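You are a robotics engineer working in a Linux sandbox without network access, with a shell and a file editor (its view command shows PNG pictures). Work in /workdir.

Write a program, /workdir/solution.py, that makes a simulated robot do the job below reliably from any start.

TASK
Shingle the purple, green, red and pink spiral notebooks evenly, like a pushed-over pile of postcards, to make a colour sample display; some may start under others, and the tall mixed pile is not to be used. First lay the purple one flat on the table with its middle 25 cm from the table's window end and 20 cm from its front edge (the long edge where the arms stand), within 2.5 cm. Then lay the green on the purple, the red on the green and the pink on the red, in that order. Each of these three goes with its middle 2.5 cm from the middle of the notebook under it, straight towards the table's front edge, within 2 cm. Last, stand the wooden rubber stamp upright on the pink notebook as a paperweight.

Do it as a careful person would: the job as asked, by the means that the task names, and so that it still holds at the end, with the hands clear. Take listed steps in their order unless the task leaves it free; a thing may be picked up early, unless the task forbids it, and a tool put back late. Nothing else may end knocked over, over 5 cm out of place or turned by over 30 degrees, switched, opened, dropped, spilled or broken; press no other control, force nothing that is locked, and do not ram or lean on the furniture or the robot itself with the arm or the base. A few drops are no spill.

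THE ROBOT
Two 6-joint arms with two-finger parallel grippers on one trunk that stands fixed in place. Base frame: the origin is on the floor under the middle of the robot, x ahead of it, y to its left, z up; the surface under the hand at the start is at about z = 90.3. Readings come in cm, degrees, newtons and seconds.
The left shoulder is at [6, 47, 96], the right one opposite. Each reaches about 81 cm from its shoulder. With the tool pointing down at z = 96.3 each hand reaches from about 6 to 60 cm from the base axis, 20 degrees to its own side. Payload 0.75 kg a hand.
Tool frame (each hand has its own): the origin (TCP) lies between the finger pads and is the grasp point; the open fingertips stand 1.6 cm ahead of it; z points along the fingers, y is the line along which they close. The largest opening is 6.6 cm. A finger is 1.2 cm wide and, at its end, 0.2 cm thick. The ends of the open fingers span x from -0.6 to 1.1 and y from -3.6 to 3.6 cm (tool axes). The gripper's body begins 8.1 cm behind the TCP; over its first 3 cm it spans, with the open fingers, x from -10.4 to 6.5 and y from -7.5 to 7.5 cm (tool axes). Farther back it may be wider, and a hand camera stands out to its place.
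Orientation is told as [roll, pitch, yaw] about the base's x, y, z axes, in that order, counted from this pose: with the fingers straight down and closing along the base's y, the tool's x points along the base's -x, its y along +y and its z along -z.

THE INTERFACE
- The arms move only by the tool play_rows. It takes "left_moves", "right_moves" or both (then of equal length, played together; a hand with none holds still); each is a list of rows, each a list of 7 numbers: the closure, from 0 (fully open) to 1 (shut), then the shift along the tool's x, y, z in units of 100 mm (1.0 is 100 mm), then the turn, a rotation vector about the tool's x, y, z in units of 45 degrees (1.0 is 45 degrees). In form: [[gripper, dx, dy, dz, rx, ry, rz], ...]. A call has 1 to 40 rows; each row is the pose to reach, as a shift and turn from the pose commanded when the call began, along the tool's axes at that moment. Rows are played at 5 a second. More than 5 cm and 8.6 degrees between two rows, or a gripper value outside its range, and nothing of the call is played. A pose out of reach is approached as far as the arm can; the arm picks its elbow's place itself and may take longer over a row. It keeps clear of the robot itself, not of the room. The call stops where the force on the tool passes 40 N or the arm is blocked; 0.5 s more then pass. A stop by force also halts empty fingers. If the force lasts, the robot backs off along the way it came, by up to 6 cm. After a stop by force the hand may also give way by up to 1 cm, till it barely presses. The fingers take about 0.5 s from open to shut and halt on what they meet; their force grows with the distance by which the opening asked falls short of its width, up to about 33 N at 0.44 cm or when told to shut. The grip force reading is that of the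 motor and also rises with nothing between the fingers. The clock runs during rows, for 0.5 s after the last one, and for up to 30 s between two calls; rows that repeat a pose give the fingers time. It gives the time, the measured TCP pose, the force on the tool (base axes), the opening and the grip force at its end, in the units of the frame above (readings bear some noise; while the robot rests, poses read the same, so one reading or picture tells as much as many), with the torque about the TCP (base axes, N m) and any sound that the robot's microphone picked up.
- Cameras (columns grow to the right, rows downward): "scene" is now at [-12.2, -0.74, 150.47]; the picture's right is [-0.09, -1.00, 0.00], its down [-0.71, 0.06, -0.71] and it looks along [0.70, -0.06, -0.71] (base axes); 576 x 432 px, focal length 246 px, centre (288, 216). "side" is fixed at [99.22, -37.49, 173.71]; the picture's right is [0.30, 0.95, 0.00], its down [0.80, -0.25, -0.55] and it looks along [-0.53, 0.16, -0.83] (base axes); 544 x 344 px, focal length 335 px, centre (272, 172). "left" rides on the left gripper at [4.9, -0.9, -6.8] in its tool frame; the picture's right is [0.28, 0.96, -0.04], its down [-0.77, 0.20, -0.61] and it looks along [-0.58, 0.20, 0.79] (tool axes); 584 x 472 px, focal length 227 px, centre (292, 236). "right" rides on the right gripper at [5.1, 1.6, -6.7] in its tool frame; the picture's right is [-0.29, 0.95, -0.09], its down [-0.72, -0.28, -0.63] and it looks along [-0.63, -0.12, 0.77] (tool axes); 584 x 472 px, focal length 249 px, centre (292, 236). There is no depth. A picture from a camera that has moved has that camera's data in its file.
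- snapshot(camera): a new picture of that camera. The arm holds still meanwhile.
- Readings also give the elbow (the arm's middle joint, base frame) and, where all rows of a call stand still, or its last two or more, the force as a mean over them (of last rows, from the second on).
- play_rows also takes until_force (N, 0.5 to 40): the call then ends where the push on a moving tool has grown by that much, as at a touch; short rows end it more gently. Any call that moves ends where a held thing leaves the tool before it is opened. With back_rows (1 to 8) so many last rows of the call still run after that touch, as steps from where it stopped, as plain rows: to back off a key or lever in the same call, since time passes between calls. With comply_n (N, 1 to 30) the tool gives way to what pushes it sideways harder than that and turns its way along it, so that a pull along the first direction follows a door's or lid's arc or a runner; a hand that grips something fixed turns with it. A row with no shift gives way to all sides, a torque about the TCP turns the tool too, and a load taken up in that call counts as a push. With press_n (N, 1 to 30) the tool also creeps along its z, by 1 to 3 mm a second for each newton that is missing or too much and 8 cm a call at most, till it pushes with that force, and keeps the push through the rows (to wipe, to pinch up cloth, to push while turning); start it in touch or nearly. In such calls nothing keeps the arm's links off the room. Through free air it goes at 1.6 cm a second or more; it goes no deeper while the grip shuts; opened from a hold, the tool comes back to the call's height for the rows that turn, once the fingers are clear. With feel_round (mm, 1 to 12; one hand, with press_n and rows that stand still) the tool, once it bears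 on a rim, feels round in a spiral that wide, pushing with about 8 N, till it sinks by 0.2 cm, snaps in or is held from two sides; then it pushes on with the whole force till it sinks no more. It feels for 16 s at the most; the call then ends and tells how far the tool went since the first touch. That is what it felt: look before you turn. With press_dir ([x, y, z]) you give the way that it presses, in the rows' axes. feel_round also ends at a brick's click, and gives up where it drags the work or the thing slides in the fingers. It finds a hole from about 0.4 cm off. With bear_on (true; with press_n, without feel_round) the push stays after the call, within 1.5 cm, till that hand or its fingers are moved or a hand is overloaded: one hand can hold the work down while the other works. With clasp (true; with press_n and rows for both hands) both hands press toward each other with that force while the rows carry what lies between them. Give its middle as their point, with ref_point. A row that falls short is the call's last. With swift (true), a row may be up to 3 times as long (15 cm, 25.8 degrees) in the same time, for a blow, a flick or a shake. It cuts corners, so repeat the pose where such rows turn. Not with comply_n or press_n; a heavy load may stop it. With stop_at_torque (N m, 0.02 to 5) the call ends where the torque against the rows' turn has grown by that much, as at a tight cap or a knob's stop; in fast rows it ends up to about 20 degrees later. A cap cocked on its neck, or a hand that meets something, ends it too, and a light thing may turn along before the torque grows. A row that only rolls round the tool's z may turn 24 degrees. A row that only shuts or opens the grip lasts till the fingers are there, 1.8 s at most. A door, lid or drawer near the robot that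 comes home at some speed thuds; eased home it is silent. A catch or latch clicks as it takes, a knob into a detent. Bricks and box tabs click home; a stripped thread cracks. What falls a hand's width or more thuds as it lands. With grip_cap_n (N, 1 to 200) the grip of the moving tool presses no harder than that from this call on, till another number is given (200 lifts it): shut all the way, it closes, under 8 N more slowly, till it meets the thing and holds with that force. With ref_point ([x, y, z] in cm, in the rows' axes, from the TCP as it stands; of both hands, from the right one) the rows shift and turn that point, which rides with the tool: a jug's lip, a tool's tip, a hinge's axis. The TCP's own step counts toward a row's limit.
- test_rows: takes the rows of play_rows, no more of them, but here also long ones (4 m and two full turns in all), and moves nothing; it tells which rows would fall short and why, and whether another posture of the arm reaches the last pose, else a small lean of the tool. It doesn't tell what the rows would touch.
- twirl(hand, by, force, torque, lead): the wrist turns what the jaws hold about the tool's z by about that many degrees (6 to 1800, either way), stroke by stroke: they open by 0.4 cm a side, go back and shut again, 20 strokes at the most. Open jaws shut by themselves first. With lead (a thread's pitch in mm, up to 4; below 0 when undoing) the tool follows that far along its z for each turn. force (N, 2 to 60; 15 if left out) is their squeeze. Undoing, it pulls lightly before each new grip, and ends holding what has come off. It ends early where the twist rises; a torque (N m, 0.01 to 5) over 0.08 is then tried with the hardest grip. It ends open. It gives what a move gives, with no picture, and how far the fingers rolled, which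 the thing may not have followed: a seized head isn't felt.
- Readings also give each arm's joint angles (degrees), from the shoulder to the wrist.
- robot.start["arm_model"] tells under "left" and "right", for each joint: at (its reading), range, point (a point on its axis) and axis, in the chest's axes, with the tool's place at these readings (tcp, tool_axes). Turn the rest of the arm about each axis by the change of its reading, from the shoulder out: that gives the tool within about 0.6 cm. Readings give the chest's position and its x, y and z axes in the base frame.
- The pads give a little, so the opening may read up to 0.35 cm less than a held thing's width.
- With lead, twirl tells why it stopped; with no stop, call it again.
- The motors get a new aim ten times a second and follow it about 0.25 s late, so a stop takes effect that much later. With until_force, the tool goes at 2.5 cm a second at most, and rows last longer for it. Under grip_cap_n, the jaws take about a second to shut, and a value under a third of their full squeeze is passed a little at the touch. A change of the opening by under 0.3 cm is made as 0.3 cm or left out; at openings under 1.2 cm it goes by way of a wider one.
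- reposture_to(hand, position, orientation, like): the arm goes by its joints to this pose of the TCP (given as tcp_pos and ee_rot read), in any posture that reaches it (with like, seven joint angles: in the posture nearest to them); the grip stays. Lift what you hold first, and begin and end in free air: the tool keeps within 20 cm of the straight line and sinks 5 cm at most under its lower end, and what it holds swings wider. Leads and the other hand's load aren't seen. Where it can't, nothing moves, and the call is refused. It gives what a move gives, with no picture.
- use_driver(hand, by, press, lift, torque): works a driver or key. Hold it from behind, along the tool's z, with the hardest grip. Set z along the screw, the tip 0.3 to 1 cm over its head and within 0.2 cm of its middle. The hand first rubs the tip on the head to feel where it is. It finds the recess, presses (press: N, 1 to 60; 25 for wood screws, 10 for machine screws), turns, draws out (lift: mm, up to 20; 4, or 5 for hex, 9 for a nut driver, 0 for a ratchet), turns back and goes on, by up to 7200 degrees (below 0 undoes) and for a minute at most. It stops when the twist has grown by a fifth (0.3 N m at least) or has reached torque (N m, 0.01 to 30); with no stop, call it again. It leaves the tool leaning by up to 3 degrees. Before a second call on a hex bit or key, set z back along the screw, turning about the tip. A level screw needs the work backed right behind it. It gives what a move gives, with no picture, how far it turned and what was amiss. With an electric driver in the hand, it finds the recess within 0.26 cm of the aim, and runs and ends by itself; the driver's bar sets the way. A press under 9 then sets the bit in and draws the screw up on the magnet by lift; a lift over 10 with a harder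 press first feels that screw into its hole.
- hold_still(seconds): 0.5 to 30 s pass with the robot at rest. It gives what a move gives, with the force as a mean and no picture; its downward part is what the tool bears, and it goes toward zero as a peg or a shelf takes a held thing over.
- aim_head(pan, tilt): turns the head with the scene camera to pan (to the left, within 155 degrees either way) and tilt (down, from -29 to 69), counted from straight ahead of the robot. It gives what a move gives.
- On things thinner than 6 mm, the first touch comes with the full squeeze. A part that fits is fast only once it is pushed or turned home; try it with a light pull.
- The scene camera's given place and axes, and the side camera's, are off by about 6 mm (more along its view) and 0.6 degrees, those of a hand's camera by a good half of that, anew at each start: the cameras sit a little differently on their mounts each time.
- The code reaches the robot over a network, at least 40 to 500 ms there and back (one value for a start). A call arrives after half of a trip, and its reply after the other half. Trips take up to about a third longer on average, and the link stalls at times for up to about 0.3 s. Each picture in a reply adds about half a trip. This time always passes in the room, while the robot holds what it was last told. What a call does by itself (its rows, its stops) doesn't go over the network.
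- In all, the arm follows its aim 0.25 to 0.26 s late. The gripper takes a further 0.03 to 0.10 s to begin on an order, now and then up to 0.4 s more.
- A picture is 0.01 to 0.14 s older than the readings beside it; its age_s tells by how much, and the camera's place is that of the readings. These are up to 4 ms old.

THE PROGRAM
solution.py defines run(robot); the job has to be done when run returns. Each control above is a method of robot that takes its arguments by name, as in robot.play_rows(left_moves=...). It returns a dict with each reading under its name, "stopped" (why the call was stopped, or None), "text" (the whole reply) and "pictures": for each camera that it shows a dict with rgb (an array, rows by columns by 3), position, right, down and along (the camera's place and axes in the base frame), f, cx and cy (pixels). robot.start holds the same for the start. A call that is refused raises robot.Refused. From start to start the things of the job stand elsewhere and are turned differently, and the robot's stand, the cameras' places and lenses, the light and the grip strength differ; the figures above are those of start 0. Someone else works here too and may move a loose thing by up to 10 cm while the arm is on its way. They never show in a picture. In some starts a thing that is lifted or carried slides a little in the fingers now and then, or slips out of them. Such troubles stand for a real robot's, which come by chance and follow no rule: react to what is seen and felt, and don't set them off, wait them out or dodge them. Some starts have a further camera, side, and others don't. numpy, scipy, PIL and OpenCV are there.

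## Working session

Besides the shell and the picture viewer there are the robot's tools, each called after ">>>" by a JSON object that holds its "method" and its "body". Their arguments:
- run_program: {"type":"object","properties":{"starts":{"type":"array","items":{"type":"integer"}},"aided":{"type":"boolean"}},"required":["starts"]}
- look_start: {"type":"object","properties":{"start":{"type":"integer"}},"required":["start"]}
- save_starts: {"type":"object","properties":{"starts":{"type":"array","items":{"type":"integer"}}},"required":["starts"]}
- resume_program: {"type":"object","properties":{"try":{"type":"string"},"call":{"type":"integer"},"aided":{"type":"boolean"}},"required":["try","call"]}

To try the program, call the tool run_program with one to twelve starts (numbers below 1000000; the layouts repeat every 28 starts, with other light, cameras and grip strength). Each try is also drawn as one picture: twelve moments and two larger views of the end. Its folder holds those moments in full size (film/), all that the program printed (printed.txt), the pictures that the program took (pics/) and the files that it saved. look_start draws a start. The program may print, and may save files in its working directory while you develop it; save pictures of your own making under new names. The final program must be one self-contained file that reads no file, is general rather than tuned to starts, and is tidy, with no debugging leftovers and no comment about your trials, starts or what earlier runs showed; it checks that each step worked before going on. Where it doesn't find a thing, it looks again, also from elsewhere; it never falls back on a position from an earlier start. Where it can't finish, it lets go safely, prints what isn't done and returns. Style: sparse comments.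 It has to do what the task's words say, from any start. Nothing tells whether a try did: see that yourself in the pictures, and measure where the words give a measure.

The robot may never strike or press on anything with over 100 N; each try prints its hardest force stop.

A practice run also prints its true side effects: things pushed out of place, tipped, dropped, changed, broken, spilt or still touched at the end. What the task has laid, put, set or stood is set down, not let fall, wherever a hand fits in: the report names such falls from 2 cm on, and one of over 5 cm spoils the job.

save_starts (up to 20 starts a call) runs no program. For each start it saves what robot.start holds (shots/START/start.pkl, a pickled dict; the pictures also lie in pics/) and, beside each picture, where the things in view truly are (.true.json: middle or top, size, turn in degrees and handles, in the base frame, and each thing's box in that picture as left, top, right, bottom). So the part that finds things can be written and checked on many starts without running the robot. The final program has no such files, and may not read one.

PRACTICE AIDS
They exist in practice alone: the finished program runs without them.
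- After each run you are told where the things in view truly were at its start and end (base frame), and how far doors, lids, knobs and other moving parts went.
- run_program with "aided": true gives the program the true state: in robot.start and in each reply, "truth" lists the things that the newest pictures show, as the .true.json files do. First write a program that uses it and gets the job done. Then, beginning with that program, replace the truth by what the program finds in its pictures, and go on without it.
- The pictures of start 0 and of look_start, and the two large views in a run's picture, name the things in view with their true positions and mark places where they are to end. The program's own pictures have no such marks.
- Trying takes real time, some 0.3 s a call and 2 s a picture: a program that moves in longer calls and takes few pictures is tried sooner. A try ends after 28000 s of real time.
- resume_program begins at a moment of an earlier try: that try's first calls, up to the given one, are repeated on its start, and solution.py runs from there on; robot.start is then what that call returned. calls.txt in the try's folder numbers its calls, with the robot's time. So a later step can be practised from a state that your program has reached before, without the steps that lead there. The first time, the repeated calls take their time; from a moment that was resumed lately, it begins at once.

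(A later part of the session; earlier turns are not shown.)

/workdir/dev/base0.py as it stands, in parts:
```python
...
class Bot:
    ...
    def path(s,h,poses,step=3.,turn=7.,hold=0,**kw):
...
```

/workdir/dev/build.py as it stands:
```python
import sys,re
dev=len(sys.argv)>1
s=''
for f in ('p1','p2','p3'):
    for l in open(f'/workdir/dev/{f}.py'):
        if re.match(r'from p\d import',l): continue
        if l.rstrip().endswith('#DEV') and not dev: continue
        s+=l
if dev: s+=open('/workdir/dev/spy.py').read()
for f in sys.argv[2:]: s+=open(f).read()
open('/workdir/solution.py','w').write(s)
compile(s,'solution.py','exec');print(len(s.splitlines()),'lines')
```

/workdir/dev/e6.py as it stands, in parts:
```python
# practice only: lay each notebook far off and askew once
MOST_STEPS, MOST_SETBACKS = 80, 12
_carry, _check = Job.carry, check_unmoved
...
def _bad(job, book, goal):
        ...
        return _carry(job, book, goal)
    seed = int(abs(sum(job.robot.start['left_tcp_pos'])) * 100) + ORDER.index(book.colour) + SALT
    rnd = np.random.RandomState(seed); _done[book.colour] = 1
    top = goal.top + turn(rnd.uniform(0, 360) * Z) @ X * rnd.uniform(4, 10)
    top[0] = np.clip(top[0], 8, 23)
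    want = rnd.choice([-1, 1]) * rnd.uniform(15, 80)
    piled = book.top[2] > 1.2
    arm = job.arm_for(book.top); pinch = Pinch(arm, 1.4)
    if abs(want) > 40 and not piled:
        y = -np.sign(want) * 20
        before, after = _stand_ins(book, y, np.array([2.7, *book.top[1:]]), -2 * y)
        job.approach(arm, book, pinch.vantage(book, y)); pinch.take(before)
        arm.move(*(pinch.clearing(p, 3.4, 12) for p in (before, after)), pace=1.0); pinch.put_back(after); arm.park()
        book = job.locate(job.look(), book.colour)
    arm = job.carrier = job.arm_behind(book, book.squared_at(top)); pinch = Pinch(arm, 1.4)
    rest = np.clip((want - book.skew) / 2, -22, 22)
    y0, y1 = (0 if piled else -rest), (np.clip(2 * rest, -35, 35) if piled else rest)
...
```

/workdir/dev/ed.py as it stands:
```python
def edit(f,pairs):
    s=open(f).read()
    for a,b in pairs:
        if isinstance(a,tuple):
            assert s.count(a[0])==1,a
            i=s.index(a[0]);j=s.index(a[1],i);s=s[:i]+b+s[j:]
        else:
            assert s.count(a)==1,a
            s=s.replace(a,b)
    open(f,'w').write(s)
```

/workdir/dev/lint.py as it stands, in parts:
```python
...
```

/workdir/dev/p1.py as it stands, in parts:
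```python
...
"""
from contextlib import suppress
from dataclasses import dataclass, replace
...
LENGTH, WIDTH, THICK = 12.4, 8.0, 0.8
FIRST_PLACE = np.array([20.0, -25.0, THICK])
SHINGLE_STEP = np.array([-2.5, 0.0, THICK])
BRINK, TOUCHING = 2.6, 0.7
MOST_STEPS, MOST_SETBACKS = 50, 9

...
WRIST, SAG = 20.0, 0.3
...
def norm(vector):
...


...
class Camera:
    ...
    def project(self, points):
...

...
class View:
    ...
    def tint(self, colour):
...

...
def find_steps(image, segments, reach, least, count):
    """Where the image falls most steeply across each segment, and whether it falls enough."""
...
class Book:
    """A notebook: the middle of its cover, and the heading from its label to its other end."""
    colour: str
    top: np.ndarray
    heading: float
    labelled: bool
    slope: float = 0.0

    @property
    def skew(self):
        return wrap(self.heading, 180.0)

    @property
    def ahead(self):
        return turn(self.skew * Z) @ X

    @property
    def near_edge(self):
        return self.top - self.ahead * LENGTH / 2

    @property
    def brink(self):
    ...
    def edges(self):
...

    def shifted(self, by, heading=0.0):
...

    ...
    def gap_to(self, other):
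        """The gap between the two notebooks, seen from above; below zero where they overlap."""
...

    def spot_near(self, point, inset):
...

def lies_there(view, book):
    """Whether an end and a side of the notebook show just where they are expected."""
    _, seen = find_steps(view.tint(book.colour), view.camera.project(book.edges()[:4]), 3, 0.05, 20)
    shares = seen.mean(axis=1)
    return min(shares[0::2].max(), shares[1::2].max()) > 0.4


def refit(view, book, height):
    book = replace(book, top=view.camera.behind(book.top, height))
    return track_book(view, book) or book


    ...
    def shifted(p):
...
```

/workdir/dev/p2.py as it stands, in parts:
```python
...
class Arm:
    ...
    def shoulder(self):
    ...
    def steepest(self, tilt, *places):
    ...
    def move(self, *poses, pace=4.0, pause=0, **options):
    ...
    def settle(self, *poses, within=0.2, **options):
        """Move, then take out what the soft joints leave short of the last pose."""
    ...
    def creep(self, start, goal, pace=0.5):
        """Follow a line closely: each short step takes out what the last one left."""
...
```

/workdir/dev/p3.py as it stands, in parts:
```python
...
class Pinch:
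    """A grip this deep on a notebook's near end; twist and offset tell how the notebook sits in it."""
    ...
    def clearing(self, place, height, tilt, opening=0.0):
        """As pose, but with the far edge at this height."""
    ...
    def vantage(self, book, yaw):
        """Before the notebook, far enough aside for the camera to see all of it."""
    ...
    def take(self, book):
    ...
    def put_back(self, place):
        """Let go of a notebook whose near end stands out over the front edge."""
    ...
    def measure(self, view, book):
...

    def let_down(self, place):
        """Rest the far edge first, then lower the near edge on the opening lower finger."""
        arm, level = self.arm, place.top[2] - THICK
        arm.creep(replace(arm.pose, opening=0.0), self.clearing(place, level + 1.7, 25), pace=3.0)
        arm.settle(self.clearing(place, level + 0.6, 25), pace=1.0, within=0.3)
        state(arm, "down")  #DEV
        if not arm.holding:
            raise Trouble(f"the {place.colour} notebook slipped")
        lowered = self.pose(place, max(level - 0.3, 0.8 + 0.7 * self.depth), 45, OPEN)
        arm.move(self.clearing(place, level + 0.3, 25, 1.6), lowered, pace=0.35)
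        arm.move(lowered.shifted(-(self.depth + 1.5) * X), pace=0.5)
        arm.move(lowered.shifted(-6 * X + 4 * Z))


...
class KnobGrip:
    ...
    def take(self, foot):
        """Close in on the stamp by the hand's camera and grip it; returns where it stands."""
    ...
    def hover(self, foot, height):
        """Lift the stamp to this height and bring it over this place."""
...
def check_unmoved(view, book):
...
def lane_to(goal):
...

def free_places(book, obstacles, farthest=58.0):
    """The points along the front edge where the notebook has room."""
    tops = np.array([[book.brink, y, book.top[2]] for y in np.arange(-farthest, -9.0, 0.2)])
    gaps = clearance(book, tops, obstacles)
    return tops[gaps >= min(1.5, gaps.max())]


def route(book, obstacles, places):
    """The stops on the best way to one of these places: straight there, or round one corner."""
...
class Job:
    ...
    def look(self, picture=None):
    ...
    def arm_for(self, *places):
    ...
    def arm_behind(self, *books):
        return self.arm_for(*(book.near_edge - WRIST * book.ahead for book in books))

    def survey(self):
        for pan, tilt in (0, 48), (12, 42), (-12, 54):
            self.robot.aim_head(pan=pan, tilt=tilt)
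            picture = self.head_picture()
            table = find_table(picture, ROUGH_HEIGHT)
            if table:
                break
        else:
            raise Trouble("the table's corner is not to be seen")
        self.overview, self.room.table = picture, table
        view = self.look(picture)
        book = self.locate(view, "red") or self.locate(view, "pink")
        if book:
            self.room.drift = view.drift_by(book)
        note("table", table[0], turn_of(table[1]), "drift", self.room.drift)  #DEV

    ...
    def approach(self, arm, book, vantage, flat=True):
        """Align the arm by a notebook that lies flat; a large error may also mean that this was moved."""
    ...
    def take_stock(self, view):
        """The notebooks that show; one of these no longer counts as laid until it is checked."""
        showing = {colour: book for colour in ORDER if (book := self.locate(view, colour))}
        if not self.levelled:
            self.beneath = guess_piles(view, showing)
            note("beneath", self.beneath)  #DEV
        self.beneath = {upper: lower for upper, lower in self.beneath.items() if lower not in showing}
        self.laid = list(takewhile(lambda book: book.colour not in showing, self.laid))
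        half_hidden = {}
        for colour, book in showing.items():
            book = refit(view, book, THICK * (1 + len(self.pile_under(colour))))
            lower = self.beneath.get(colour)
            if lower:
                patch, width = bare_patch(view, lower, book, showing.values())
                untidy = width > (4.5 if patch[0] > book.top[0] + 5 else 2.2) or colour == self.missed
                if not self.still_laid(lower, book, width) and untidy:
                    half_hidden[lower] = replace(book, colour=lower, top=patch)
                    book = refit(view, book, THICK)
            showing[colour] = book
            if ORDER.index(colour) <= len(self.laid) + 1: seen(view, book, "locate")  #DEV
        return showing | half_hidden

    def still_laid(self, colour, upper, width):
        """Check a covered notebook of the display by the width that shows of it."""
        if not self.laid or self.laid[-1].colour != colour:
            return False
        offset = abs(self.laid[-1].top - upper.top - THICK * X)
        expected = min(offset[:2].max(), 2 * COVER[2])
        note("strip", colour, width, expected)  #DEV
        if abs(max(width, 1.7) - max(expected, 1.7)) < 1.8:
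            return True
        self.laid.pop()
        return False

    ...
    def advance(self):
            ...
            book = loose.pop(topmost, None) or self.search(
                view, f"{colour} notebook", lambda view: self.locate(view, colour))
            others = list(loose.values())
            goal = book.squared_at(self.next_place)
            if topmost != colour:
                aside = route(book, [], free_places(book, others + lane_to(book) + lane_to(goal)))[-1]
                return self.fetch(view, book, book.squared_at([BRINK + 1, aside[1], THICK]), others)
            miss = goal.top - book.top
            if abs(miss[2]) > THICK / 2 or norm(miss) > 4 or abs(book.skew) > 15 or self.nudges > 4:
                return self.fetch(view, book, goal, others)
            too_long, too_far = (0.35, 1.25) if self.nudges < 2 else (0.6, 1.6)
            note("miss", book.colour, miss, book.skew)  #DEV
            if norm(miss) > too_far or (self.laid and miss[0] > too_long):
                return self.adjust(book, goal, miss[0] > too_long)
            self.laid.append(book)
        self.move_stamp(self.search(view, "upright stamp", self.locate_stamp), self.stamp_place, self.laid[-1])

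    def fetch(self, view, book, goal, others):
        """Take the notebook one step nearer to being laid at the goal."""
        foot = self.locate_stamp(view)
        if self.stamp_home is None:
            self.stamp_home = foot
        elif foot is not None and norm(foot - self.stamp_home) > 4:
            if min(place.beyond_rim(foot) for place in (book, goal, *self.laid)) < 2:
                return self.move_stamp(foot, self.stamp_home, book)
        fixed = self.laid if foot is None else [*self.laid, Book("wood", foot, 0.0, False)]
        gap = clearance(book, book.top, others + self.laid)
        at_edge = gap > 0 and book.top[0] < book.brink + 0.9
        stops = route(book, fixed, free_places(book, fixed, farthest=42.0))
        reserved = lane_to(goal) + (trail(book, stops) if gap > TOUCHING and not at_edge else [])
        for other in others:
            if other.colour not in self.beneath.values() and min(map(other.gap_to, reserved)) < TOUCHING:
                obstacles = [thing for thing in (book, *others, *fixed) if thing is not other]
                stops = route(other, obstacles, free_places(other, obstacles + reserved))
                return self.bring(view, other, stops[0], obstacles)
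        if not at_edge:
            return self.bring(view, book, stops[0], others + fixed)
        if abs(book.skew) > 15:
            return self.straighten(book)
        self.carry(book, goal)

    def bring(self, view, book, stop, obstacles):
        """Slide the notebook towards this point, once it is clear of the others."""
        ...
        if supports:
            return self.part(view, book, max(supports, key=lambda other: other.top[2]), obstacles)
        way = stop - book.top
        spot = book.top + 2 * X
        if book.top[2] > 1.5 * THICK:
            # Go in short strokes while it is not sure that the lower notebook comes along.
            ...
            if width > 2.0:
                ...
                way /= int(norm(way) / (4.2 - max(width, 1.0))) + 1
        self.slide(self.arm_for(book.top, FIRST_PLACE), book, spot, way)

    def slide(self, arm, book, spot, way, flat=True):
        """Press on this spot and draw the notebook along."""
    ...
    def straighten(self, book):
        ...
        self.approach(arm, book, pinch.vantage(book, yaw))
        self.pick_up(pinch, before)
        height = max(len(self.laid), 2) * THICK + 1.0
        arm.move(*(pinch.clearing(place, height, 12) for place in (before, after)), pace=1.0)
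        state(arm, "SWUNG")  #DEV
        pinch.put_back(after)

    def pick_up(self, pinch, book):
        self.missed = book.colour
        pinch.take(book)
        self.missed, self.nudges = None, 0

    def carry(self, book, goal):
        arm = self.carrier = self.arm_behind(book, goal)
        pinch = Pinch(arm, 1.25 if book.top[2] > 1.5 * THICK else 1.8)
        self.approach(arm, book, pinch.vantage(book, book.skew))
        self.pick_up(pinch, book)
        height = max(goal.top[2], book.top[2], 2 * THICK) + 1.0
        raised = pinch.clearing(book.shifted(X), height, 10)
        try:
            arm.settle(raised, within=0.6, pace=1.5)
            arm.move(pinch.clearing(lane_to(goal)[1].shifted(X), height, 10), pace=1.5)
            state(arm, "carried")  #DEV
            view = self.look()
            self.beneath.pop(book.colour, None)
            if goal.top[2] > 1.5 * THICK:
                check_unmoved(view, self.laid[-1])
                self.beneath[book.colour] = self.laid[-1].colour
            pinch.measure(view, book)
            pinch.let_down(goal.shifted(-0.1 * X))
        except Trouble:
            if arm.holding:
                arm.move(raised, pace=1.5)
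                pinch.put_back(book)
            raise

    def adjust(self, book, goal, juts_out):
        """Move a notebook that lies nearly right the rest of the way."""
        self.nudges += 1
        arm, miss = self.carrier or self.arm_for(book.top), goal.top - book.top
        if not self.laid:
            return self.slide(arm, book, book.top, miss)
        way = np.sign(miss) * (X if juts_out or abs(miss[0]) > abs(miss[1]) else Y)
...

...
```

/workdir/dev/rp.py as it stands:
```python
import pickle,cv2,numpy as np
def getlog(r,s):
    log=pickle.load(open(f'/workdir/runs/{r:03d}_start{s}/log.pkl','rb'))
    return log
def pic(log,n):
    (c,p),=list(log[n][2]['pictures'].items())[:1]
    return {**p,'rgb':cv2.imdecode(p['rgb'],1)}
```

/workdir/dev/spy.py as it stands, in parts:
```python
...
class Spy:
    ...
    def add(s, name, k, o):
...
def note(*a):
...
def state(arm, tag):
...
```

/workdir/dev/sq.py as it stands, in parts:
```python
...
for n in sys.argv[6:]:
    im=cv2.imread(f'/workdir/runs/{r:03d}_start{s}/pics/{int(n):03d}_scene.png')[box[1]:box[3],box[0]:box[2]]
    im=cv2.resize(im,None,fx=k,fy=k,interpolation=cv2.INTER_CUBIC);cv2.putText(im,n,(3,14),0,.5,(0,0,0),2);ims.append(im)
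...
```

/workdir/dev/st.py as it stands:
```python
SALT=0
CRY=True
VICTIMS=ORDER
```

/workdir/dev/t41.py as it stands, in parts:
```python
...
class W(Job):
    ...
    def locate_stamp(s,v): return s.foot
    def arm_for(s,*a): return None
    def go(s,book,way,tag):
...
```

```bash
cd /workdir/dev; cat > /tmp/e.py <<'E'
import sys; sys.path.insert(0,'/workdir/dev')
from ed import edit
edit('/workdir/dev/p1.py', [('from contextlib import suppress','from contextlib import contextmanager, suppress'),
('BRINK, TOUCHING = 2.6, 0.7\n','BRINK, TOUCHING, ASKEW = 2.6, 0.7, 15.0\nFRONT = np.arange(-58.0, -9.0, 0.2)\n')])
edit('/workdir/dev/p3.py', [
('''def free_places(book, obstacles, farthest=58.0):
    """The points along the front edge where the notebook has room."""
    tops = np.array([[book.brink, y, book.top[2]] for y in np.arange(-farthest, -9.0, 0.2)])
''','''def free_places(book, obstacles, stretch=FRONT):
    """The points along this stretch of the front edge where the notebook has room."""
    tops = np.array([[book.brink, y, book.top[2]] for y in stretch])
'''),
('''    def survey(self):''','''    def within_reach(self, book, goal):
        """The stretch of the front edge from where one arm can take the notebook to the goal."""
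        leeway = 11.0 if abs(book.skew) > ASKEW else 21.0
        arms = [self.arm_behind(goal), *(arm for arm in self.arms if norm(goal.wrist_place - arm.shoulder) < 56)]
        return FRONT[np.any([abs(abs(FRONT - arm.shoulder[1]) - 35) < leeway for arm in arms], axis=0)]

    def survey(self):'''),
('book.near_edge - WRIST * book.ahead for book','book.wrist_place for book'),
('''        at_edge = gap > 0 and book.top[0] < book.brink + 0.9
        stops = route(book, fixed, free_places(book, fixed, farthest=42.0))
''','''        stretch = self.within_reach(book, goal)
        at_edge = gap > 0 and book.top[0] < book.brink + 0.9 and abs(stretch - book.top[1]).min() < 1.5
        stops = route(book, fixed, free_places(book, fixed, stretch))
'''),
('''        if abs(book.skew) > 15:
            return self.str''','''        if abs(book.skew) > ASKEW:
            return self.str'''),
('abs(book.skew) > 15 or self.nudges','abs(book.skew) > ASKEW or self.nudges'),
('''        way = stop - book.top
        spot = book.top + 2 * X
''','''        arm, spot, way = self.arm_for(book.top, FIRST_PLACE), book.top + 2 * X, stop - book.top
        if arm.steepest(65, spot) < 50:
            # At full stretch the hand's camera would touch down before the fingers.
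            spot, way = book.spot_near(arm.shoulder, 2.5), way * min(1.0, 10 / norm(way))
'''),
('self.slide(self.arm_for(book.top, FIRST_PLACE), book, spot, way)','self.slide(arm, book, spot, way)'),
('''                if not self.still_laid(lower, book, width) and untidy:''','''                if not self.still_laid(lower, book, width, showing) and untidy:'''),
('def still_laid(self, colour, upper, width):','def still_laid(self, colour, upper, width, showing):'),
('''        if abs(max(width, 1.7) - max(expected, 1.7)) < 1.8:
''','''        buried = sum(book.gap_to(self.laid[-1]) < -1 for book in showing.values()) > 1
        if buried or abs(max(width, 1.7) - max(expected, 1.7)) < 1.8:
'''),
(('        self.pick_up(pinch, before)','    def adjust('),'''        height = max(len(self.laid), 2) * THICK + 1.0
        with self.lifted(pinch, before, height):
            arm.move(pinch.clearing(after, height, 12), pace=1.0)
        state(arm, "SWUNG")  #DEV
        pinch.put_back(after)

    @contextmanager
    def lifted(self, pinch, book, height):
        """Hold the notebook up, and put it back if anything goes wrong."""
        self.missed = book.colour
        pinch.take(book)
        self.missed, self.nudges = None, 0
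        raised = pinch.clearing(book.shifted(X), height, 10)
        try:
            pinch.arm.settle(raised, within=0.6, pace=1.5)
            yield
        except Trouble:
            if pinch.arm.holding:
                pinch.arm.move(raised, pace=1.5)
                pinch.put_back(book)
            raise

    def carry(self, book, goal):
        arm = self.carrier = self.arm_behind(book, goal)
        pinch = Pinch(arm, 1.25 if book.top[2] > 1.5 * THICK else 1.8)
        lower = self.laid[-1] if goal.top[2] > 1.5 * THICK else None
        height = max(goal.top[2], book.top[2], 2 * THICK) + 1.0
        in_front = pinch.clearing(lane_to(goal)[1].shifted(X), height, 10)
        self.approach(arm, book, pinch.vantage(book, book.skew))
        with self.lifted(pinch, book, height):
            arm.move(in_front, pace=1.5)
            state(arm, "carried")  #DEV
            view = self.look()
            self.beneath.pop(book.colour, None)
            pinch.measure(view, book)
            if lower:
                check_unmoved(view, lower)
                pinch.hover(goal.shifted(-3 * X))
                if not end_shows(self.look(), lower):
                    note("END LOST")  #DEV
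                    arm.move(in_front, pace=1.5)
                    check_unmoved(self.look(), lower)
                self.beneath[book.colour] = lower.colour
            pinch.let_down(goal.shifted(-0.1 * X))

'''),
('''    def let_down(self, place):''','''    def hover(self, place):
        goal = self.clearing(place, place.top[2] - THICK + 1.7, 25)
        self.arm.creep(replace(self.arm.pose, opening=0.0), goal, pace=3.2)

    def let_down(self, place):'''),
('''        arm.creep(replace(arm.pose, opening=0.0), self.clearing(place, level + 1.7, 25), pace=3.0)
''','''        self.hover(place)
'''),
])
edit('/workdir/dev/p1.py', [
('''    @property
    def brink(self):''','''    @property
    def wrist_place(self):
        return self.near_edge - WRIST * self.ahead

    @property
    def brink(self):'''),
(('def lies_there(','def refit('),'''def edge_shares(view, book):
    """How much of an end and of a side of the notebook shows just where it is expected."""
    _, seen = find_steps(view.tint(book.colour), view.camera.project(book.edges()[:4]), 3, 0.05, 20)
    note("shares", book.colour, seen.mean(axis=1))  #DEV
    return seen.mean(axis=1).reshape(2, 2).max(axis=0)


def lies_there(view, book):
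    return edge_shares(view, book).min() > 0.4


def end_shows(view, book):
    return edge_shares(view, book)[0] > 0.75


''')])
E
python3 /tmp/e.py; python3 build.py; python3 lint.py; sed -i 's/    def arm_for(s,\*a): return None/    def arm_for(s,*a): return type("A",(),{"steepest":lambda *a:65})()\n    def within_reach(s,b,g): return FRONT[(abs(FRONT+27)<(11 if abs(b.skew)>15 else 21))]/' t41.py; python3 t41.py 400 | tr -s ' ' | sed 's/\[ /[/g; s/ \]/]/g'
```

```text
1250 lines
undefined set()
unused {'run'}
attrs set()
long []
189 3 True [5.2 -24.9] 32 pile -39.0 st [32.7 -23.3] [('p', 'pu', -1.1)] Pp[13.1 -37.7] p[2.6 -37.8] S
238 3 True [16.3 -12.] -71 pile -39.0 st [41.2 -20.8] [('p', 'gr', -1.3), ('p', 're', -1.1)] p[2.3 -12.5] p[2.3 -12.5] p[2.3 -27.] S Pp[10.1 -12.6] p[2.6 -9.5] p[2.6 -37.6] S
252 3 True [3.5 -11.6] -24 pile -39.0 st [33.5 -40.8] [('p', 're', -1.2)] p[2.6 -11.] p[2.6 -33.] S Pp[2.9 -34.9]
291 3 True [5.1 -20.7] -21 pile -11.0 st [37.1 -29.1] [('p', 're', -1.1)] Pp[8.1 -12.7] p[2.6 -9.5] p[2.6 -35.8] S
4 of 400 time 0.07150764675425508 [0 27 133 154 49 16 6 0 3 1 1 1 0 0 1 3 4 0 0 0 0 0 0 0 0 0 0 1]
```

```bash
cd /workdir/dev; cat > /tmp/e.py <<'E'
import sys; sys.path.insert(0,'/workdir/dev')
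from ed import edit
edit('/workdir/dev/p1.py', [('BRINK, TOUCHING, ASKEW = 2.6, 0.7, 15.0','BRINK, TOUCHING = 2.6, 0.7'),
('''    @property
    def ahead(self):''','''    @property
    def askew(self):
        return abs(self.skew) > 15

    @property
    def ahead(self):''')])
edit('/workdir/dev/p3.py', [
(('        """The stretch of the front edge from where','    def survey'),'''        """The stretch of the front edge where an arm can straighten the notebook or take it to the goal."""
        limit = max(56.0, norm(goal.wrist_place - self.arm_behind(goal).shoulder))
        arms = [arm for arm in self.arms if book.askew or norm(goal.wrist_place - arm.shoulder) <= limit]
        spans = np.array([abs(FRONT - arm.shoulder[1]) for arm in arms])
        shortest, longest = (24, 46) if book.askew else (14, 56)
        return FRONT[((spans > shortest) & (spans < longest)).any(axis=0)]

'''),
('        if abs(book.skew) > ASKEW:','        if book.askew:'),
('abs(book.skew) > ASKEW or','book.askew or')])
E
python3 /tmp/e.py; python3 build.py; python3 lint.py; cat > e7.py <<'E'
# practice only: cry wolf once at the last look
_end = end_shows; _c2 = set()
def end_shows(view, book):
    r = _end(view, book)
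    if book.colour == "green" and not _c2:
        _c2.add(1); return False
    return r
E
python3 build.py dev e7.py
```

```text
1256 lines
undefined set()
unused {'run'}
attrs set()
long []
1387 lines
```

>>> {"method": "run_program", "body": {"starts": [519,524,511], "aided": true}}

```text
start 519: the program ran to its end; ended at 358 s after 226 calls; force stops 0; side effects: none; picture: runs/036_start519/film.png
truly, at the start (base frame, cm): spiral notebook middle [37.2, -17.6, 90.9], turned -86.0 degrees; packing table window end top [52.1, -3.3, 89.7], turned -86.0 degrees; spiral notebook middle [38.7, -17.5, 90.1], turned -86.0 degrees; spiral notebook middle [35.1, 9.3, 90.9], turned -86.0 degrees; spiral notebook middle [36.6, 9.7, 90.1], turned -86.0 degrees; rubber stamp middle [64.9, -15.7, 93.6], turned 79.0 degrees; notebook cover middle [37.2, -17.5, 91.3], turned to -0.0 degrees (shut 0.0, open 185.0); notebook cover middle [35.1, 9.4, 91.3], turned to -0.0 degrees (shut 0.0, open 185.0); notebook cover middle [38.7, -17.4, 90.5], turned to -0.0 degrees (shut 0.0, open 185.0); notebook cover middle [36.6, 9.6, 90.5], turned to -0.0 degrees (shut 0.0, open 185.0); tape reel middle [44.4, -50.5, 97.1], turned to 0.1 degrees (shut 0.0, open 360.0); tape dispenser middle [42.4, -50.6, 94.3], turned -86.0 degrees; ink pad middle [66.4, 3.5, 90.5], turned -111.0 degrees; wire nippers middle [67.5, -37.9, 90.2], turned -89.0 degrees
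truly, at the end (base frame, cm): spiral notebook middle [44.1, -3.9, 90.1], turned -83.0 degrees; packing table window end top [52.1, -3.3, 89.7], turned -86.0 degrees; spiral notebook middle [41.9, -4.1, 90.9], turned -84.0 degrees; spiral notebook middle [39.4, -4.4, 91.7], turned -84.0 degrees; spiral notebook middle [36.9, -4.3, 92.5], turned -83.0 degrees; rubber stamp middle [39.2, -4.7, 96.8], turned 99.0 degrees; tape end middle [39.1, -50.8, 100.3], its own corners [[34.6, -50.0, 98.6], [34.8, -52.4, 98.6], [43.5, -51.7, 102.3], [43.3, -49.3, 102.3]], 100% lying open; tape reel middle [44.4, -50.5, 97.1], turned to 0.1 degrees (shut 0.0, open 360.0); tape dispenser middle [42.4, -50.6, 94.3], turned -86.0 degrees; notebook cover middle [36.9, -4.5, 92.9], turned to -0.0 degrees (shut 0.0, open 185.0); notebook cover middle [39.4, -4.2, 92.1], turned to -0.0 degrees (shut 0.0, open 185.0); notebook cover middle [65.6, -51.7, 94.5], turned to -0.0 degrees (shut 0.0, open 185.0); spiral notebook middle [65.6, -51.5, 94.1], turned -79.0 degrees; wrapping film sheet middle [43.1, -74.5, 89.8], its own corners [[29.7, -58.2, 89.8], [30.8, -91.6, 89.8], [56.4, -90.8, 89.8], [55.3, -57.4, 89.8]], 100% lying open; notebook cover middle [41.8, -3.9, 91.3], turned to -0.0 degrees (shut 0.0, open 185.0); wrapping film sheet middle [43.2, -74.6, 89.8], its own corners [[29.7, -58.4, 89.8], [31.1, -91.8, 89.8], [56.6, -90.8, 89.8], [55.3, -57.4, 89.8]], 100% lying open
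truly, parts that move: notebook cover turns from 0 (shut) to 185 (open) degrees: -0 at the start, -0 to -0 on the way, -0 at the end; notebook cover turns from 0 (shut) to 185 (open) degrees: -0 at the start, -0 to -0 on the way, -0 at the end; notebook cover turns from 0 (shut) to 185 (open) degrees: -0 at the start, -0 to -0 on the way, -0 at the end; notebook cover turns from 0 (shut) to 185 (open) degrees: -0 at the start, -0 to -0 on the way, -0 at the end; tape reel turns from 0 (shut) to 360 (open) degrees: 0.1 at the start, 0.1 to 0.1 on the way, 0.1 at the end; notebook cover turns from 0 (shut) to 185 (open) degrees: -0 at the start, -0 to -0 on the way, -0 at the end; nipper handle turns from 0 (shut) to 16 (open) degrees: -0 at the start, -0 to -0 on the way, -0 at the end; notebook cover turns from 0 (shut) to 185 (open) degrees: -0 at the start, -0 to -0 on the way, -0 at the end
Done.

start 524: the program ran to its end; ended at 368 s after 265 calls; force stops 0; side effects: none; picture: runs/036_start524/film.png
truly, at the start (base frame, cm): spiral notebook middle [39.2, -16.2, 90.2], turned -97.0 degrees; packing table window end top [56.7, -5.0, 89.1], turned -97.0 degrees; spiral notebook middle [40.7, -16.4, 89.4], turned -97.0 degrees; spiral notebook middle [42.5, 10.6, 90.2], turned -97.0 degrees; spiral notebook middle [44.0, 10.8, 89.4], turned -97.0 degrees; rubber stamp middle [60.8, -12.8, 93.0], turned -157.0 degrees; notebook cover middle [39.3, -16.0, 90.6], turned to -0.0 degrees (shut 0.0, open 185.0); notebook cover middle [40.7, -16.2, 89.8], turned to -0.0 degrees (shut 0.0, open 185.0); notebook cover middle [42.5, 10.8, 90.6], turned to -0.0 degrees (shut 0.0, open 185.0); notebook cover middle [44.0, 10.6, 89.8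], turned to -0.0 degrees (shut 0.0, open 185.0); tape reel middle [39.9, -49.8, 96.4], turned to 0.1 degrees (shut 0.0, open 360.0); tape dispenser middle [37.9, -49.5, 93.7], turned -97.0 degrees; nipper handle middle [62.0, -43.8, 89.6], turned to -0.0 degrees (shut 0.0, open 16.0); wire nippers middle [66.0, -42.5, 89.6], turned -142.0 degrees; spiral notebook middle [60.4, -55.0, 93.4], turned -91.0 degrees; notebook cover middle [60.4, -55.2, 93.8], turned to -0.0 degrees (shut 0.0, open 185.0)
truly, at the end (base frame, cm): spiral notebook middle [48.3, -3.7, 89.4], turned -97.0 degrees; packing table window end top [56.7, -5.0, 89.1], turned -97.0 degrees; spiral notebook middle [46.3, -3.8, 90.2], turned -95.0 degrees; spiral notebook middle [44.1, -3.2, 91.0], turned -100.0 degrees; spiral notebook middle [41.7, -2.4, 91.8], turned -102.0 degrees; rubber stamp middle [43.7, -3.1, 96.2], turned -140.0 degrees; tape end middle [34.5, -49.1, 99.6], its own corners [[30.3, -47.4, 97.9], [30.0, -49.8, 97.9], [38.6, -50.8, 101.6], [38.9, -48.5, 101.6]], 100% lying open; tape reel middle [39.9, -49.8, 96.4], turned to 0.1 degrees (shut 0.0, open 360.0); tape dispenser middle [37.9, -49.5, 93.7], turned -97.0 degrees; wrapping film sheet middle [33.8, -73.1, 89.1], its own corners [[23.9, -54.5, 89.1], [18.4, -87.4, 89.1], [43.6, -91.7, 89.1], [49.2, -58.7, 89.1]], 100% lying open; wrapping film sheet middle [33.8, -73.2, 89.1], its own corners [[23.8, -54.7, 89.1], [18.6, -87.7, 89.1], [43.9, -91.7, 89.1], [49.1, -58.7, 89.1]], 100% lying open; wrapping film sheet middle [33.9, -73.4, 89.1], its own corners [[23.8, -55.0, 89.1], [18.7, -88.0, 89.1], [44.1, -91.9, 89.1], [49.1, -58.9, 89.1]], 100% lying open; notebook cover middle [57.8, -61.5, 94.6], turned to -0.0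 degrees (shut 0.0, open 185.0); notebook cover middle [60.4, -55.2, 93.8], turned to -0.0 degrees (shut 0.0, open 185.0); spiral notebook middle [60.4, -55.0, 93.4], turned -91.0 degrees; spiral notebook middle [57.8, -61.6, 94.2], turned -69.0 degrees
truly, parts that move: notebook cover turns from 0 (shut) to 185 (open) degrees: -0 at the start, -0 to -0 on the way, -0 at the end; notebook cover turns from 0 (shut) to 185 (open) degrees: -0 at the start, -0 to -0 on the way, -0 at the end; notebook cover turns from 0 (shut) to 185 (open) degrees: -0 at the start, -0 to -0 on the way, -0 at the end; notebook cover turns from 0 (shut) to 185 (open) degrees: -0 at the start, -0 to -0 on the way, -0 at the end; tape reel turns from 0 (shut) to 360 (open) degrees: 0.1 at the start, 0.1 to 0.1 on the way, 0.1 at the end; nipper handle turns from 0 (shut) to 16 (open) degrees: -0 at the start, -0 to -0 on the way, -0 at the end; notebook cover turns from 0 (shut) to 185 (open) degrees: -0 at the start, -0 to -0 on the way, -0 at the end; notebook cover turns from 0 (shut) to 185 (open) degrees: -0 at the start, -0 to -0 on the way, -0 at the end
Done.

start 511: the program ran to its end; ended at 376 s after 229 calls; force stops 0; side effects: none; picture: runs/036_start511/film.png
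truly, at the start (base frame, cm): spiral notebook middle [42.8, -3.0, 91.3], turned -91.0 degrees; packing table window end top [59.1, 9.9, 90.2], turned -91.0 degrees; spiral notebook middle [44.3, -3.0, 90.5], turned -91.0 degrees; spiral notebook middle [43.3, 24.0, 91.3], turned -91.0 degrees; spiral notebook middle [44.8, 24.3, 90.5], turned -91.0 degrees; rubber stamp middle [60.4, -10.6, 94.1], turned -59.0 degrees; notebook cover middle [43.3, 24.2, 91.7], turned to -0.0 degrees (shut 0.0, open 185.0); notebook cover middle [44.8, 24.2, 90.9], turned to -0.0 degrees (shut 0.0, open 185.0); notebook cover middle [42.8, -2.8, 91.7], turned to -0.0 degrees (shut 0.0, open 185.0); notebook cover middle [44.3, -2.8, 90.9], turned to -0.0 degrees (shut 0.0, open 185.0); tape reel middle [46.9, -36.3, 97.5], turned to 0.1 degrees (shut 0.0, open 360.0); tape dispenser middle [45.0, -36.3, 94.8], turned -91.0 degrees; ink pad middle [73.7, 16.9, 91.0], turned -119.0 degrees
truly, at the end (base frame, cm): spiral notebook middle [51.0, 9.7, 90.5], turned -94.0 degrees; packing table window end top [59.1, 9.9, 90.2], turned -91.0 degrees; spiral notebook middle [48.8, 9.7, 91.3], turned -92.0 degrees; spiral notebook middle [46.1, 9.9, 92.1], turned -89.0 degrees; spiral notebook middle [43.3, 10.5, 92.9], turned -91.0 degrees; rubber stamp middle [46.2, 10.0, 97.2], turned -38.0 degrees; tape end middle [41.6, -36.2, 100.7], its own corners [[37.2, -34.9, 99.0], [37.2, -37.3, 99.0], [45.9, -37.5, 102.7], [45.9, -35.1, 102.7]], 100% lying open; tape reel middle [46.9, -36.3, 97.5], turned to 0.1 degrees (shut 0.0, open 360.0); tape dispenser middle [45.0, -36.3, 94.8], turned -91.0 degrees; wrapping film sheet middle [43.3, -60.1, 90.2], its own corners [[31.6, -42.7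, 90.2], [29.5, -76.0, 90.2], [55.0, -77.6, 90.2], [57.1, -44.2, 90.2]], 100% lying open; wrapping film sheet middle [43.4, -60.2, 90.2], its own corners [[31.5, -42.9, 90.2], [29.7, -76.2, 90.2], [55.3, -77.6, 90.2], [57.1, -44.3, 90.2]], 100% lying open; wrapping film sheet middle [43.5, -60.5, 90.2], its own corners [[31.5, -43.2, 90.2], [29.9, -76.5, 90.2], [55.5, -77.8, 90.2], [57.1, -44.4, 90.2]], 100% lying open; notebook cover middle [43.3, 10.3, 93.3], turned to -0.0 degrees (shut 0.0, open 185.0); notebook cover middle [66.0, -46.1, 95.7], turned to -0.0 degrees (shut 0.0, open 185.0); spiral notebook middle [66.1, -46.2, 95.3], turned -63.0 degrees; notebook cover middle [46.1, 10.0, 92.5], turned to -0.0 degrees (shut 0.0, open 185.0)
truly, parts that move: notebook cover turns from 0 (shut) to 185 (open) degrees: -0 at the start, -0 to -0 on the way, -0 at the end; notebook cover turns from 0 (shut) to 185 (open) degrees: -0 at the start, -0 to -0 on the way, -0 at the end; notebook cover turns from 0 (shut) to 185 (open) degrees: -0 at the start, -0 to -0 on the way, -0 at the end; notebook cover turns from 0 (shut) to 185 (open) degrees: -0 at the start, -0 to -0 on the way, -0 at the end; tape reel turns from 0 (shut) to 360 (open) degrees: 0.1 at the start, 0.1 to 0.1 on the way, 0.1 at the end; notebook cover turns from 0 (shut) to 185 (open) degrees: -0 at the start, -0 to -0 on the way, -0 at the end; notebook cover turns from 0 (shut) to 185 (open) degrees: -0 at the start, -0 to -0 on the way, -0 at the end; nipper handle turns from 0 (shut) to 16 (open) degrees: -0 at the start, -0 to -0 on the way, -0 at the end
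Done.
```

```bash
cd /workdir/dev; for s in 519 524 511; do echo == $s; grep -E "shares|END LOST|NUDGED|miss" ../runs/036_start$s/notes.txt | uniq | cut -c1-70 | tr -s ' ' | paste -sd'|'; done; python3 fin.py 36; ls ../runs/036_start519/pics | grep scene.png | paste -sd' ' | sed 's/_scene.png//g'
```

```text
== 519
64 99s miss purple [ 0.08 -0. 0. ] 2.17|74 114s miss purple [ 0.08 -0. 0. ] 2.26|84 131s shares purple [1. 1. 1. 1.]|89 136s shares purple [1. 0.3 0. 0.35]|97 151s miss green [-0.17 0.01 0. ] 1.98|108 169s miss green [-0.18 0.01 0. ] 2.03|118 186s miss green [-0.16 0.01 0. ] 2.0|128 203s miss green [-0.17 0.01 0. ] 1.95|138 221s miss green [-0.17 0.01 0. ] 1.92|148 237s shares green [1. 0.9 0. 0.9]|152 241s shares green [1. 0.25 0. 0.25]|152 241s END LOST|154 243s shares green [1. 0.85 0. 0.8 ]|166 262s miss red [-0.05 0.08 0. ] 1.49|176 280s miss red [-0.05 0.09 0. ] 1.4|186 297s shares red [1. 0.7 0. 0.9]|189 299s shares red [1. 0.45 0.4 0.6 ]|197 315s miss pink [-0.22 0.09 0. ] 2.65|218 346s shares pink [1. 1. 0.35 0.8 ]
== 524
76 106s miss purple [ 0.25 -0.11 0. ] -0.45|87 121s miss purple [ 0.25 -0.11 0. ] -0.41|100 138s shares purple [1. 1. 1. 1.]|105 143s shares purple [1. 0.25 0. 0.25]|114 157s miss green [-0.36 0.28 0. ] 1.26|117 161s shares red [1. 1. 1. 1.]|128 175s miss green [-0.34 0.28 0. ] 1.32|142 194s miss green [-0.35 0.28 0. ] 1.26|152 211s miss green [-0.35 0.28 0. ] 1.26|162 227s miss green [-0.35 0.28 0. ] 1.44|172 243s miss green [-0.35 0.28 0. ] 1.13|185 261s shares green [1. 1. 0.05 0.8 ]|189 265s shares green [1. 0.25 0. 0.25]|189 265s END LOST|191 266s shares green [1. 0.7 0. 0.75]|202 283s miss red [-0.28 -0.28 0. ] -3.66|213 300s miss red [-0.27 -0.26 0. ] -3.73|226 317s shares red [1. 0.75 0. 0.65]|230 320s shares red [1. 0.45 0.15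 0.4 ]|238 334s miss pink [-0.1 -0.22 0. ] -5.68|255 356s shares pink [0.4 1. 1. 1. ]
== 511
72 115s miss purple [0.18 0.01 0. ] -2.88|82 133s miss purple [0.18 0.01 0. ] -2.91|96 159s shares purple [1. 1. 1. 1.]|101 164s shares purple [1. 0.35 0.3 0.15]|109 179s miss green [-0.08 0.04 0. ] -0.69|119 195s miss green [-0.08 0.04 0. ] -0.73|130 212s miss green [-0.07 0.04 0. ] -0.8|142 230s miss green [-0.08 0.04 0. ] -0.68|154 249s shares green [1. 1. 0. 0.85]|158 254s shares green [1. 0.45 0.25 0.25]|158 254s END LOST|160 256s shares green [1. 1. 0. 0.75]|172 276s miss red [ 0.06 -0.11 0. ] 1.62|181 291s miss red [ 0.05 -0.12 0. ] 1.66|193 315s shares red [1. 1. 0. 0.6]|196 318s shares red [1. 0.75 0.35 0.35]|204 334s miss pink [ 0.23 -0.18 0. ] 0.51|222 363s shares pink [1. 1. 0.95 1. ]
36 511 (-0.1 -0.3 y-3 t0) (0.3 -0.0 y-1 t0) (-0.2 0.1 y2 t0) (-0.3 0.5 y0 t0) stamp [ 2.9 -0.4  4.3] 0
36 519 (-0.0 0.0 y3 t0) (0.3 -0.0 y2 t0) (-0.0 -0.1 y2 t0) (0.0 0.3 y3 t0) stamp [ 2.3 -0.6  4.3] 0
36 524 (-0.5 0.3 y0 t0) (0.5 -0.3 y2 t0) (0.2 0.3 y-3 t0) (0.0 0.5 y-5 t0) stamp [ 2.1 -0.5  4.4] 0
[0.02, 0.1, 0.04] [0.27, 0.28, 2.4]
000 005 006 011 017 022 030 035 044 049 061 077 084 088 100 105 114 122 126 133 137 144 148 155 159 170 174 176 189 195 199 210 213 221 243 251
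```

```bash
cd /workdir/dev; sed -i 's/    if abs(want) > 40 and not piled:/    if job.arms[1].shoulder[1] + 21 > book.top[1]: piled = True\n    if abs(want) > 40 and not piled:/' e6.py; sed -i 's/MOST_STEPS, MOST_SETBACKS = 80, 12/MOST_STEPS, MOST_SETBACKS = 75, 7/' e6.py; printf 'SALT=17\nCRY=False\nVICTIMS=ORDER[1:]\n' > st.py; python3 build.py dev st.py e6.py
```

```text
1435 lines
```

>>> {"method": "run_program", "body": {"starts": [505,506,508], "aided": true}}

```text
start 505: the program ran to its end; ended at 948 s after 644 calls; force stops 0; side effects: none; picture: runs/037_start505/film.png
truly, at the start (base frame, cm): spiral notebook middle [38.4, -21.7, 91.6], turned -88.0 degrees; packing table window end top [54.0, -8.1, 90.5], turned -88.0 degrees; spiral notebook middle [39.9, -21.7, 90.8], turned -88.0 degrees; spiral notebook middle [37.6, 5.3, 91.6], turned -88.0 degrees; spiral notebook middle [39.1, 5.7, 90.8], turned -88.0 degrees; rubber stamp middle [58.8, -10.6, 94.4], turned -28.0 degrees; notebook cover middle [37.6, 5.4, 92.0], turned to -0.0 degrees (shut 0.0, open 185.0); notebook cover middle [39.1, 5.5, 91.2], turned to -0.0 degrees (shut 0.0, open 185.0); notebook cover middle [38.4, -21.6, 92.0], turned to -0.0 degrees (shut 0.0, open 185.0); notebook cover middle [39.9, -21.5, 91.2], turned to -0.0 degrees (shut 0.0, open 185.0); tape end middle [38.6, -55.0, 101.0], its own corners [[34.2, -53.9, 99.3], [34.3, -56.3, 99.3], [43.0, -56.1, 103.0], [42.9, -53.7, 103.0]], 100% lying open; tape reel middle [44.0, -54.9, 97.8], turned to 0.1 degrees (shut 0.0, open 360.0); tape dispenser middle [42.0, -54.9, 95.1], turned -89.0 degrees
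truly, at the end (base frame, cm): spiral notebook middle [46.1, -9.1, 90.8], turned -86.0 degrees; packing table window end top [54.0, -8.1, 90.5], turned -88.0 degrees; spiral notebook middle [44.1, -10.1, 91.6], turned -83.0 degrees; spiral notebook middle [41.8, -10.4, 92.4], turned -85.0 degrees; spiral notebook middle [39.1, -10.2, 93.2], turned -86.0 degrees; rubber stamp middle [40.9, -10.9, 97.5], turned -17.0 degrees; tape end middle [38.6, -55.0, 101.0], its own corners [[34.2, -53.9, 99.3], [34.3, -56.3, 99.3], [43.0, -56.1, 103.0], [42.9, -53.7, 103.0]], 100% lying open; tape reel middle [44.0, -54.9, 97.8], turned to 0.1 degrees (shut 0.0, open 360.0); tape dispenser middle [42.0, -54.9, 95.1], turned -89.0 degrees; notebook cover middle [39.1, -10.4, 93.6], turned to -0.0 degrees (shut 0.0, open 185.0); nipper handle middle [61.8, -42.8, 91.0], turned to -0.0 degrees (shut 0.0, open 16.0); notebook cover middle [41.8, -10.2, 92.8], turned to -0.0 degrees (shut 0.0, open 185.0); wire nippers middle [64.9, -40.1, 91.0], turned -119.0 degrees; notebook cover middle [44.1, -9.9, 92.0], turned to -0.0 degrees (shut 0.0, open 185.0); notebook cover middle [65.1, -57.1, 95.2], turned to -0.0 degrees (shut 0.0, open 185.0); spiral notebook middle [65.1, -57.0, 94.8], turned -82.0 degrees
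truly, parts that move: notebook cover turns from 0 (shut) to 185 (open) degrees: -0 at the start, -0 to -0 on the way, -0 at the end; notebook cover turns from 0 (shut) to 185 (open) degrees: -0 at the start, -0 to -0 on the way, -0 at the end; notebook cover turns from 0 (shut) to 185 (open) degrees: -0 at the start, -0 to -0 on the way, -0 at the end; notebook cover turns from 0 (shut) to 185 (open) degrees: -0 at the start, -0 to -0 on the way, -0 at the end; tape reel turns from 0 (shut) to 360 (open) degrees: 0.1 at the start, 0.1 to 0.1 on the way, 0.1 at the end; nipper handle turns from 0 (shut) to 16 (open) degrees: -0 at the start, -0 to -0 on the way, -0 at the end; notebook cover turns from 0 (shut) to 185 (open) degrees: -0 at the start, -0 to -0 on the way, -0 at the end; notebook cover turns from 0 (shut) to 185 (open) degrees: -0 at the start, -0 to -0 on the way, -0 at the end
Done.

start 506: the program ran to its end; ended at 899 s after 596 calls; force stops 0; side effects: none; picture: runs/037_start506/film.png
truly, at the start (base frame, cm): spiral notebook middle [34.7, -21.6, 91.6], turned -92.0 degrees; packing table window end top [51.1, -9.0, 90.4], turned -92.0 degrees; spiral notebook middle [36.2, -21.7, 90.8], turned -92.0 degrees; spiral notebook middle [35.7, 5.4, 91.6], turned -92.0 degrees; spiral notebook middle [37.2, 5.7, 90.8], turned -92.0 degrees; rubber stamp middle [60.8, -31.5, 94.3], turned -70.0 degrees; notebook cover middle [34.7, -21.4, 92.0], turned to -0.0 degrees (shut 0.0, open 185.0); notebook cover middle [36.2, -21.5, 91.2], turned to -0.0 degrees (shut 0.0, open 185.0); notebook cover middle [35.7, 5.6, 92.0], turned to -0.0 degrees (shut 0.0, open 185.0); notebook cover middle [37.2, 5.5, 91.2], turned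 to -0.0 degrees (shut 0.0, open 185.0); nipper handle middle [53.3, -44.0, 90.9], turned to -0.0 degrees (shut 0.0, open 16.0); wire nippers middle [56.9, -42.0, 90.9], turned -132.0 degrees; tape reel middle [38.1, -55.0, 97.8], turned to 0.1 degrees (shut 0.0, open 360.0); tape dispenser middle [36.1, -54.9, 95.0], turned -92.0 degrees
truly, at the end (base frame, cm): spiral notebook middle [43.2, -8.4, 90.8], turned -91.0 degrees; packing table window end top [51.1, -9.0, 90.4], turned -92.0 degrees; spiral notebook middle [41.3, -8.1, 91.6], turned -96.0 degrees; spiral notebook middle [39.2, -7.8, 92.4], turned -93.0 degrees; spiral notebook middle [36.9, -7.4, 93.2], turned -92.0 degrees; rubber stamp middle [38.0, -8.1, 97.5], turned -35.0 degrees; tape end middle [32.7, -54.8, 101.0], its own corners [[28.4, -53.4, 99.3], [28.3, -55.8, 99.3], [37.0, -56.2, 103.0], [37.1, -53.8, 103.0]], 100% lying open; tape reel middle [38.1, -55.0, 97.8], turned to 0.1 degrees (shut 0.0, open 360.0); tape dispenser middle [36.1, -54.9, 95.0], turned -92.0 degrees; nipper handle middle [53.3, -44.0, 90.9], turned to -0.0 degrees (shut 0.0, open 16.0); wire nippers middle [56.9, -42.0, 90.9], turned -132.0 degrees; notebook cover middle [59.0, -58.7, 95.2], turned to -0.0 degrees (shut 0.0, open 185.0); spiral notebook middle [59.0, -58.5, 94.8], turned -86.0 degrees; notebook cover middle [58.8, -59.2, 94.4], turned to -0.0 degrees (shut 0.0, open 185.0); spiral notebook middle [58.8, -59.3, 94.0], turned -85.0 degrees; notebook cover middle [58.8, -59.0, 93.6], turned to -0.0 degrees (shut 0.0, open 185.0)
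truly, parts that move: notebook cover turns from 0 (shut) to 185 (open) degrees: -0 at the start, -0 to -0 on the way, -0 at the end; notebook cover turns from 0 (shut) to 185 (open) degrees: -0 at the start, -0 to -0 on the way, -0 at the end; notebook cover turns from 0 (shut) to 185 (open) degrees: -0 at the start, -0 to -0 on the way, -0 at the end; notebook cover turns from 0 (shut) to 185 (open) degrees: -0 at the start, -0 to -0 on the way, -0 at the end; nipper handle turns from 0 (shut) to 16 (open) degrees: -0 at the start, -0 to -0 on the way, -0 at the end; tape reel turns from 0 (shut) to 360 (open) degrees: 0.1 at the start, 0.1 to 0.1 on the way, 0.1 at the end; notebook cover turns from 0 (shut) to 185 (open) degrees: -0 at the start, -0 to -0 on the way, -0 at the end; notebook cover turns from 0 (shut) to 185 (open) degrees: -0 at the start, -0 to -0 on the way, -0 at the end
Done.

start 508: the program ran to its end; ended at 945 s after 586 calls; force stops 0; side effects: none; picture: runs/037_start508/film.png
truly, at the start (base frame, cm): spiral notebook middle [41.2, -25.7, 92.0], turned -94.0 degrees; packing table window end top [58.2, -13.8, 90.9], turned -94.0 degrees; spiral notebook middle [42.7, -25.8, 91.2], turned -94.0 degrees; spiral notebook middle [43.2, 1.2, 92.0], turned -94.0 degrees; spiral notebook middle [44.8, 1.4, 91.2], turned -94.0 degrees; rubber stamp middle [67.7, -21.7, 94.8], turned -32.0 degrees; notebook cover middle [41.2, -25.6, 92.4], turned to -0.0 degrees (shut 0.0, open 185.0); notebook cover middle [42.7, -25.7, 91.6], turned to -0.0 degrees (shut 0.0, open 185.0); notebook cover middle [43.3, 1.4, 92.4], turned to -0.0 degrees (shut 0.0, open 185.0); notebook cover middle [44.8, 1.2, 91.6], turned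 to -0.0 degrees (shut 0.0, open 185.0); tape reel middle [43.4, -59.3, 98.2], turned to 0.1 degrees (shut 0.0, open 360.0); tape dispenser middle [41.4, -59.1, 95.5], turned -95.0 degrees; wire nippers middle [62.3, -52.5, 91.4], turned -77.0 degrees
truly, at the end (base frame, cm): spiral notebook middle [49.4, -13.0, 91.2], turned -96.0 degrees; packing table window end top [58.2, -13.8, 90.9], turned -94.0 degrees; spiral notebook middle [47.5, -12.4, 92.0], turned 87.0 degrees; spiral notebook middle [44.9, -12.6, 92.8], turned -92.0 degrees; spiral notebook middle [42.6, -12.1, 93.6], turned -91.0 degrees; rubber stamp middle [44.7, -12.9, 98.0], turned -14.0 degrees; tape end middle [38.0, -58.8, 101.4], its own corners [[33.8, -57.3, 99.7], [33.6, -59.7, 99.7], [42.2, -60.4, 103.4], [42.4, -58.0, 103.4]], 100% lying open; tape reel middle [43.4, -59.3, 98.2], turned to 0.1 degrees (shut 0.0, open 360.0); tape dispenser middle [41.4, -59.1, 95.5], turned -95.0 degrees; notebook cover middle [42.6, -12.3, 94.0], turned to -0.0 degrees (shut 0.0, open 185.0); notebook cover middle [44.9, -12.4, 93.2], turned to -0.0 degrees (shut 0.0, open 185.0); wire nippers middle [62.3, -52.5, 91.4], turned -77.0 degrees; notebook cover middle [47.5, -12.5, 92.4], turned to -0.0 degrees (shut 0.0, open 185.0); nipper handle middle [61.9, -56.7, 91.4], turned to -0.0 degrees (shut 0.0, open 16.0); notebook cover middle [49.5, -12.8, 91.6], turned to -0.0 degrees (shut 0.0, open 185.0)
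truly, parts that move: notebook cover turns from 0 (shut) to 185 (open) degrees: -0 at the start, -0 to -0 on the way, -0 at the end; notebook cover turns from 0 (shut) to 185 (open) degrees: -0 at the start, -0 to -0 on the way, -0 at the end; notebook cover turns from 0 (shut) to 185 (open) degrees: -0 at the start, -0 to -0 on the way, -0 at the end; notebook cover turns from 0 (shut) to 185 (open) degrees: -0 at the start, -0 to -0 on the way, -0 at the end; tape reel turns from 0 (shut) to 360 (open) degrees: 0.1 at the start, 0.1 to 0.1 on the way, 0.1 at the end; nipper handle turns from 0 (shut) to 16 (open) degrees: -0 at the start, -0 to -0 on the way, -0 at the end; notebook cover turns from 0 (shut) to 185 (open) degrees: -0 at the start, -0 to -0 on the way, -0 at the end; notebook cover turns from 0 (shut) to 185 (open) degrees: -0 at the start, -0 to -0 on the way, -0 at the end
Done.
```

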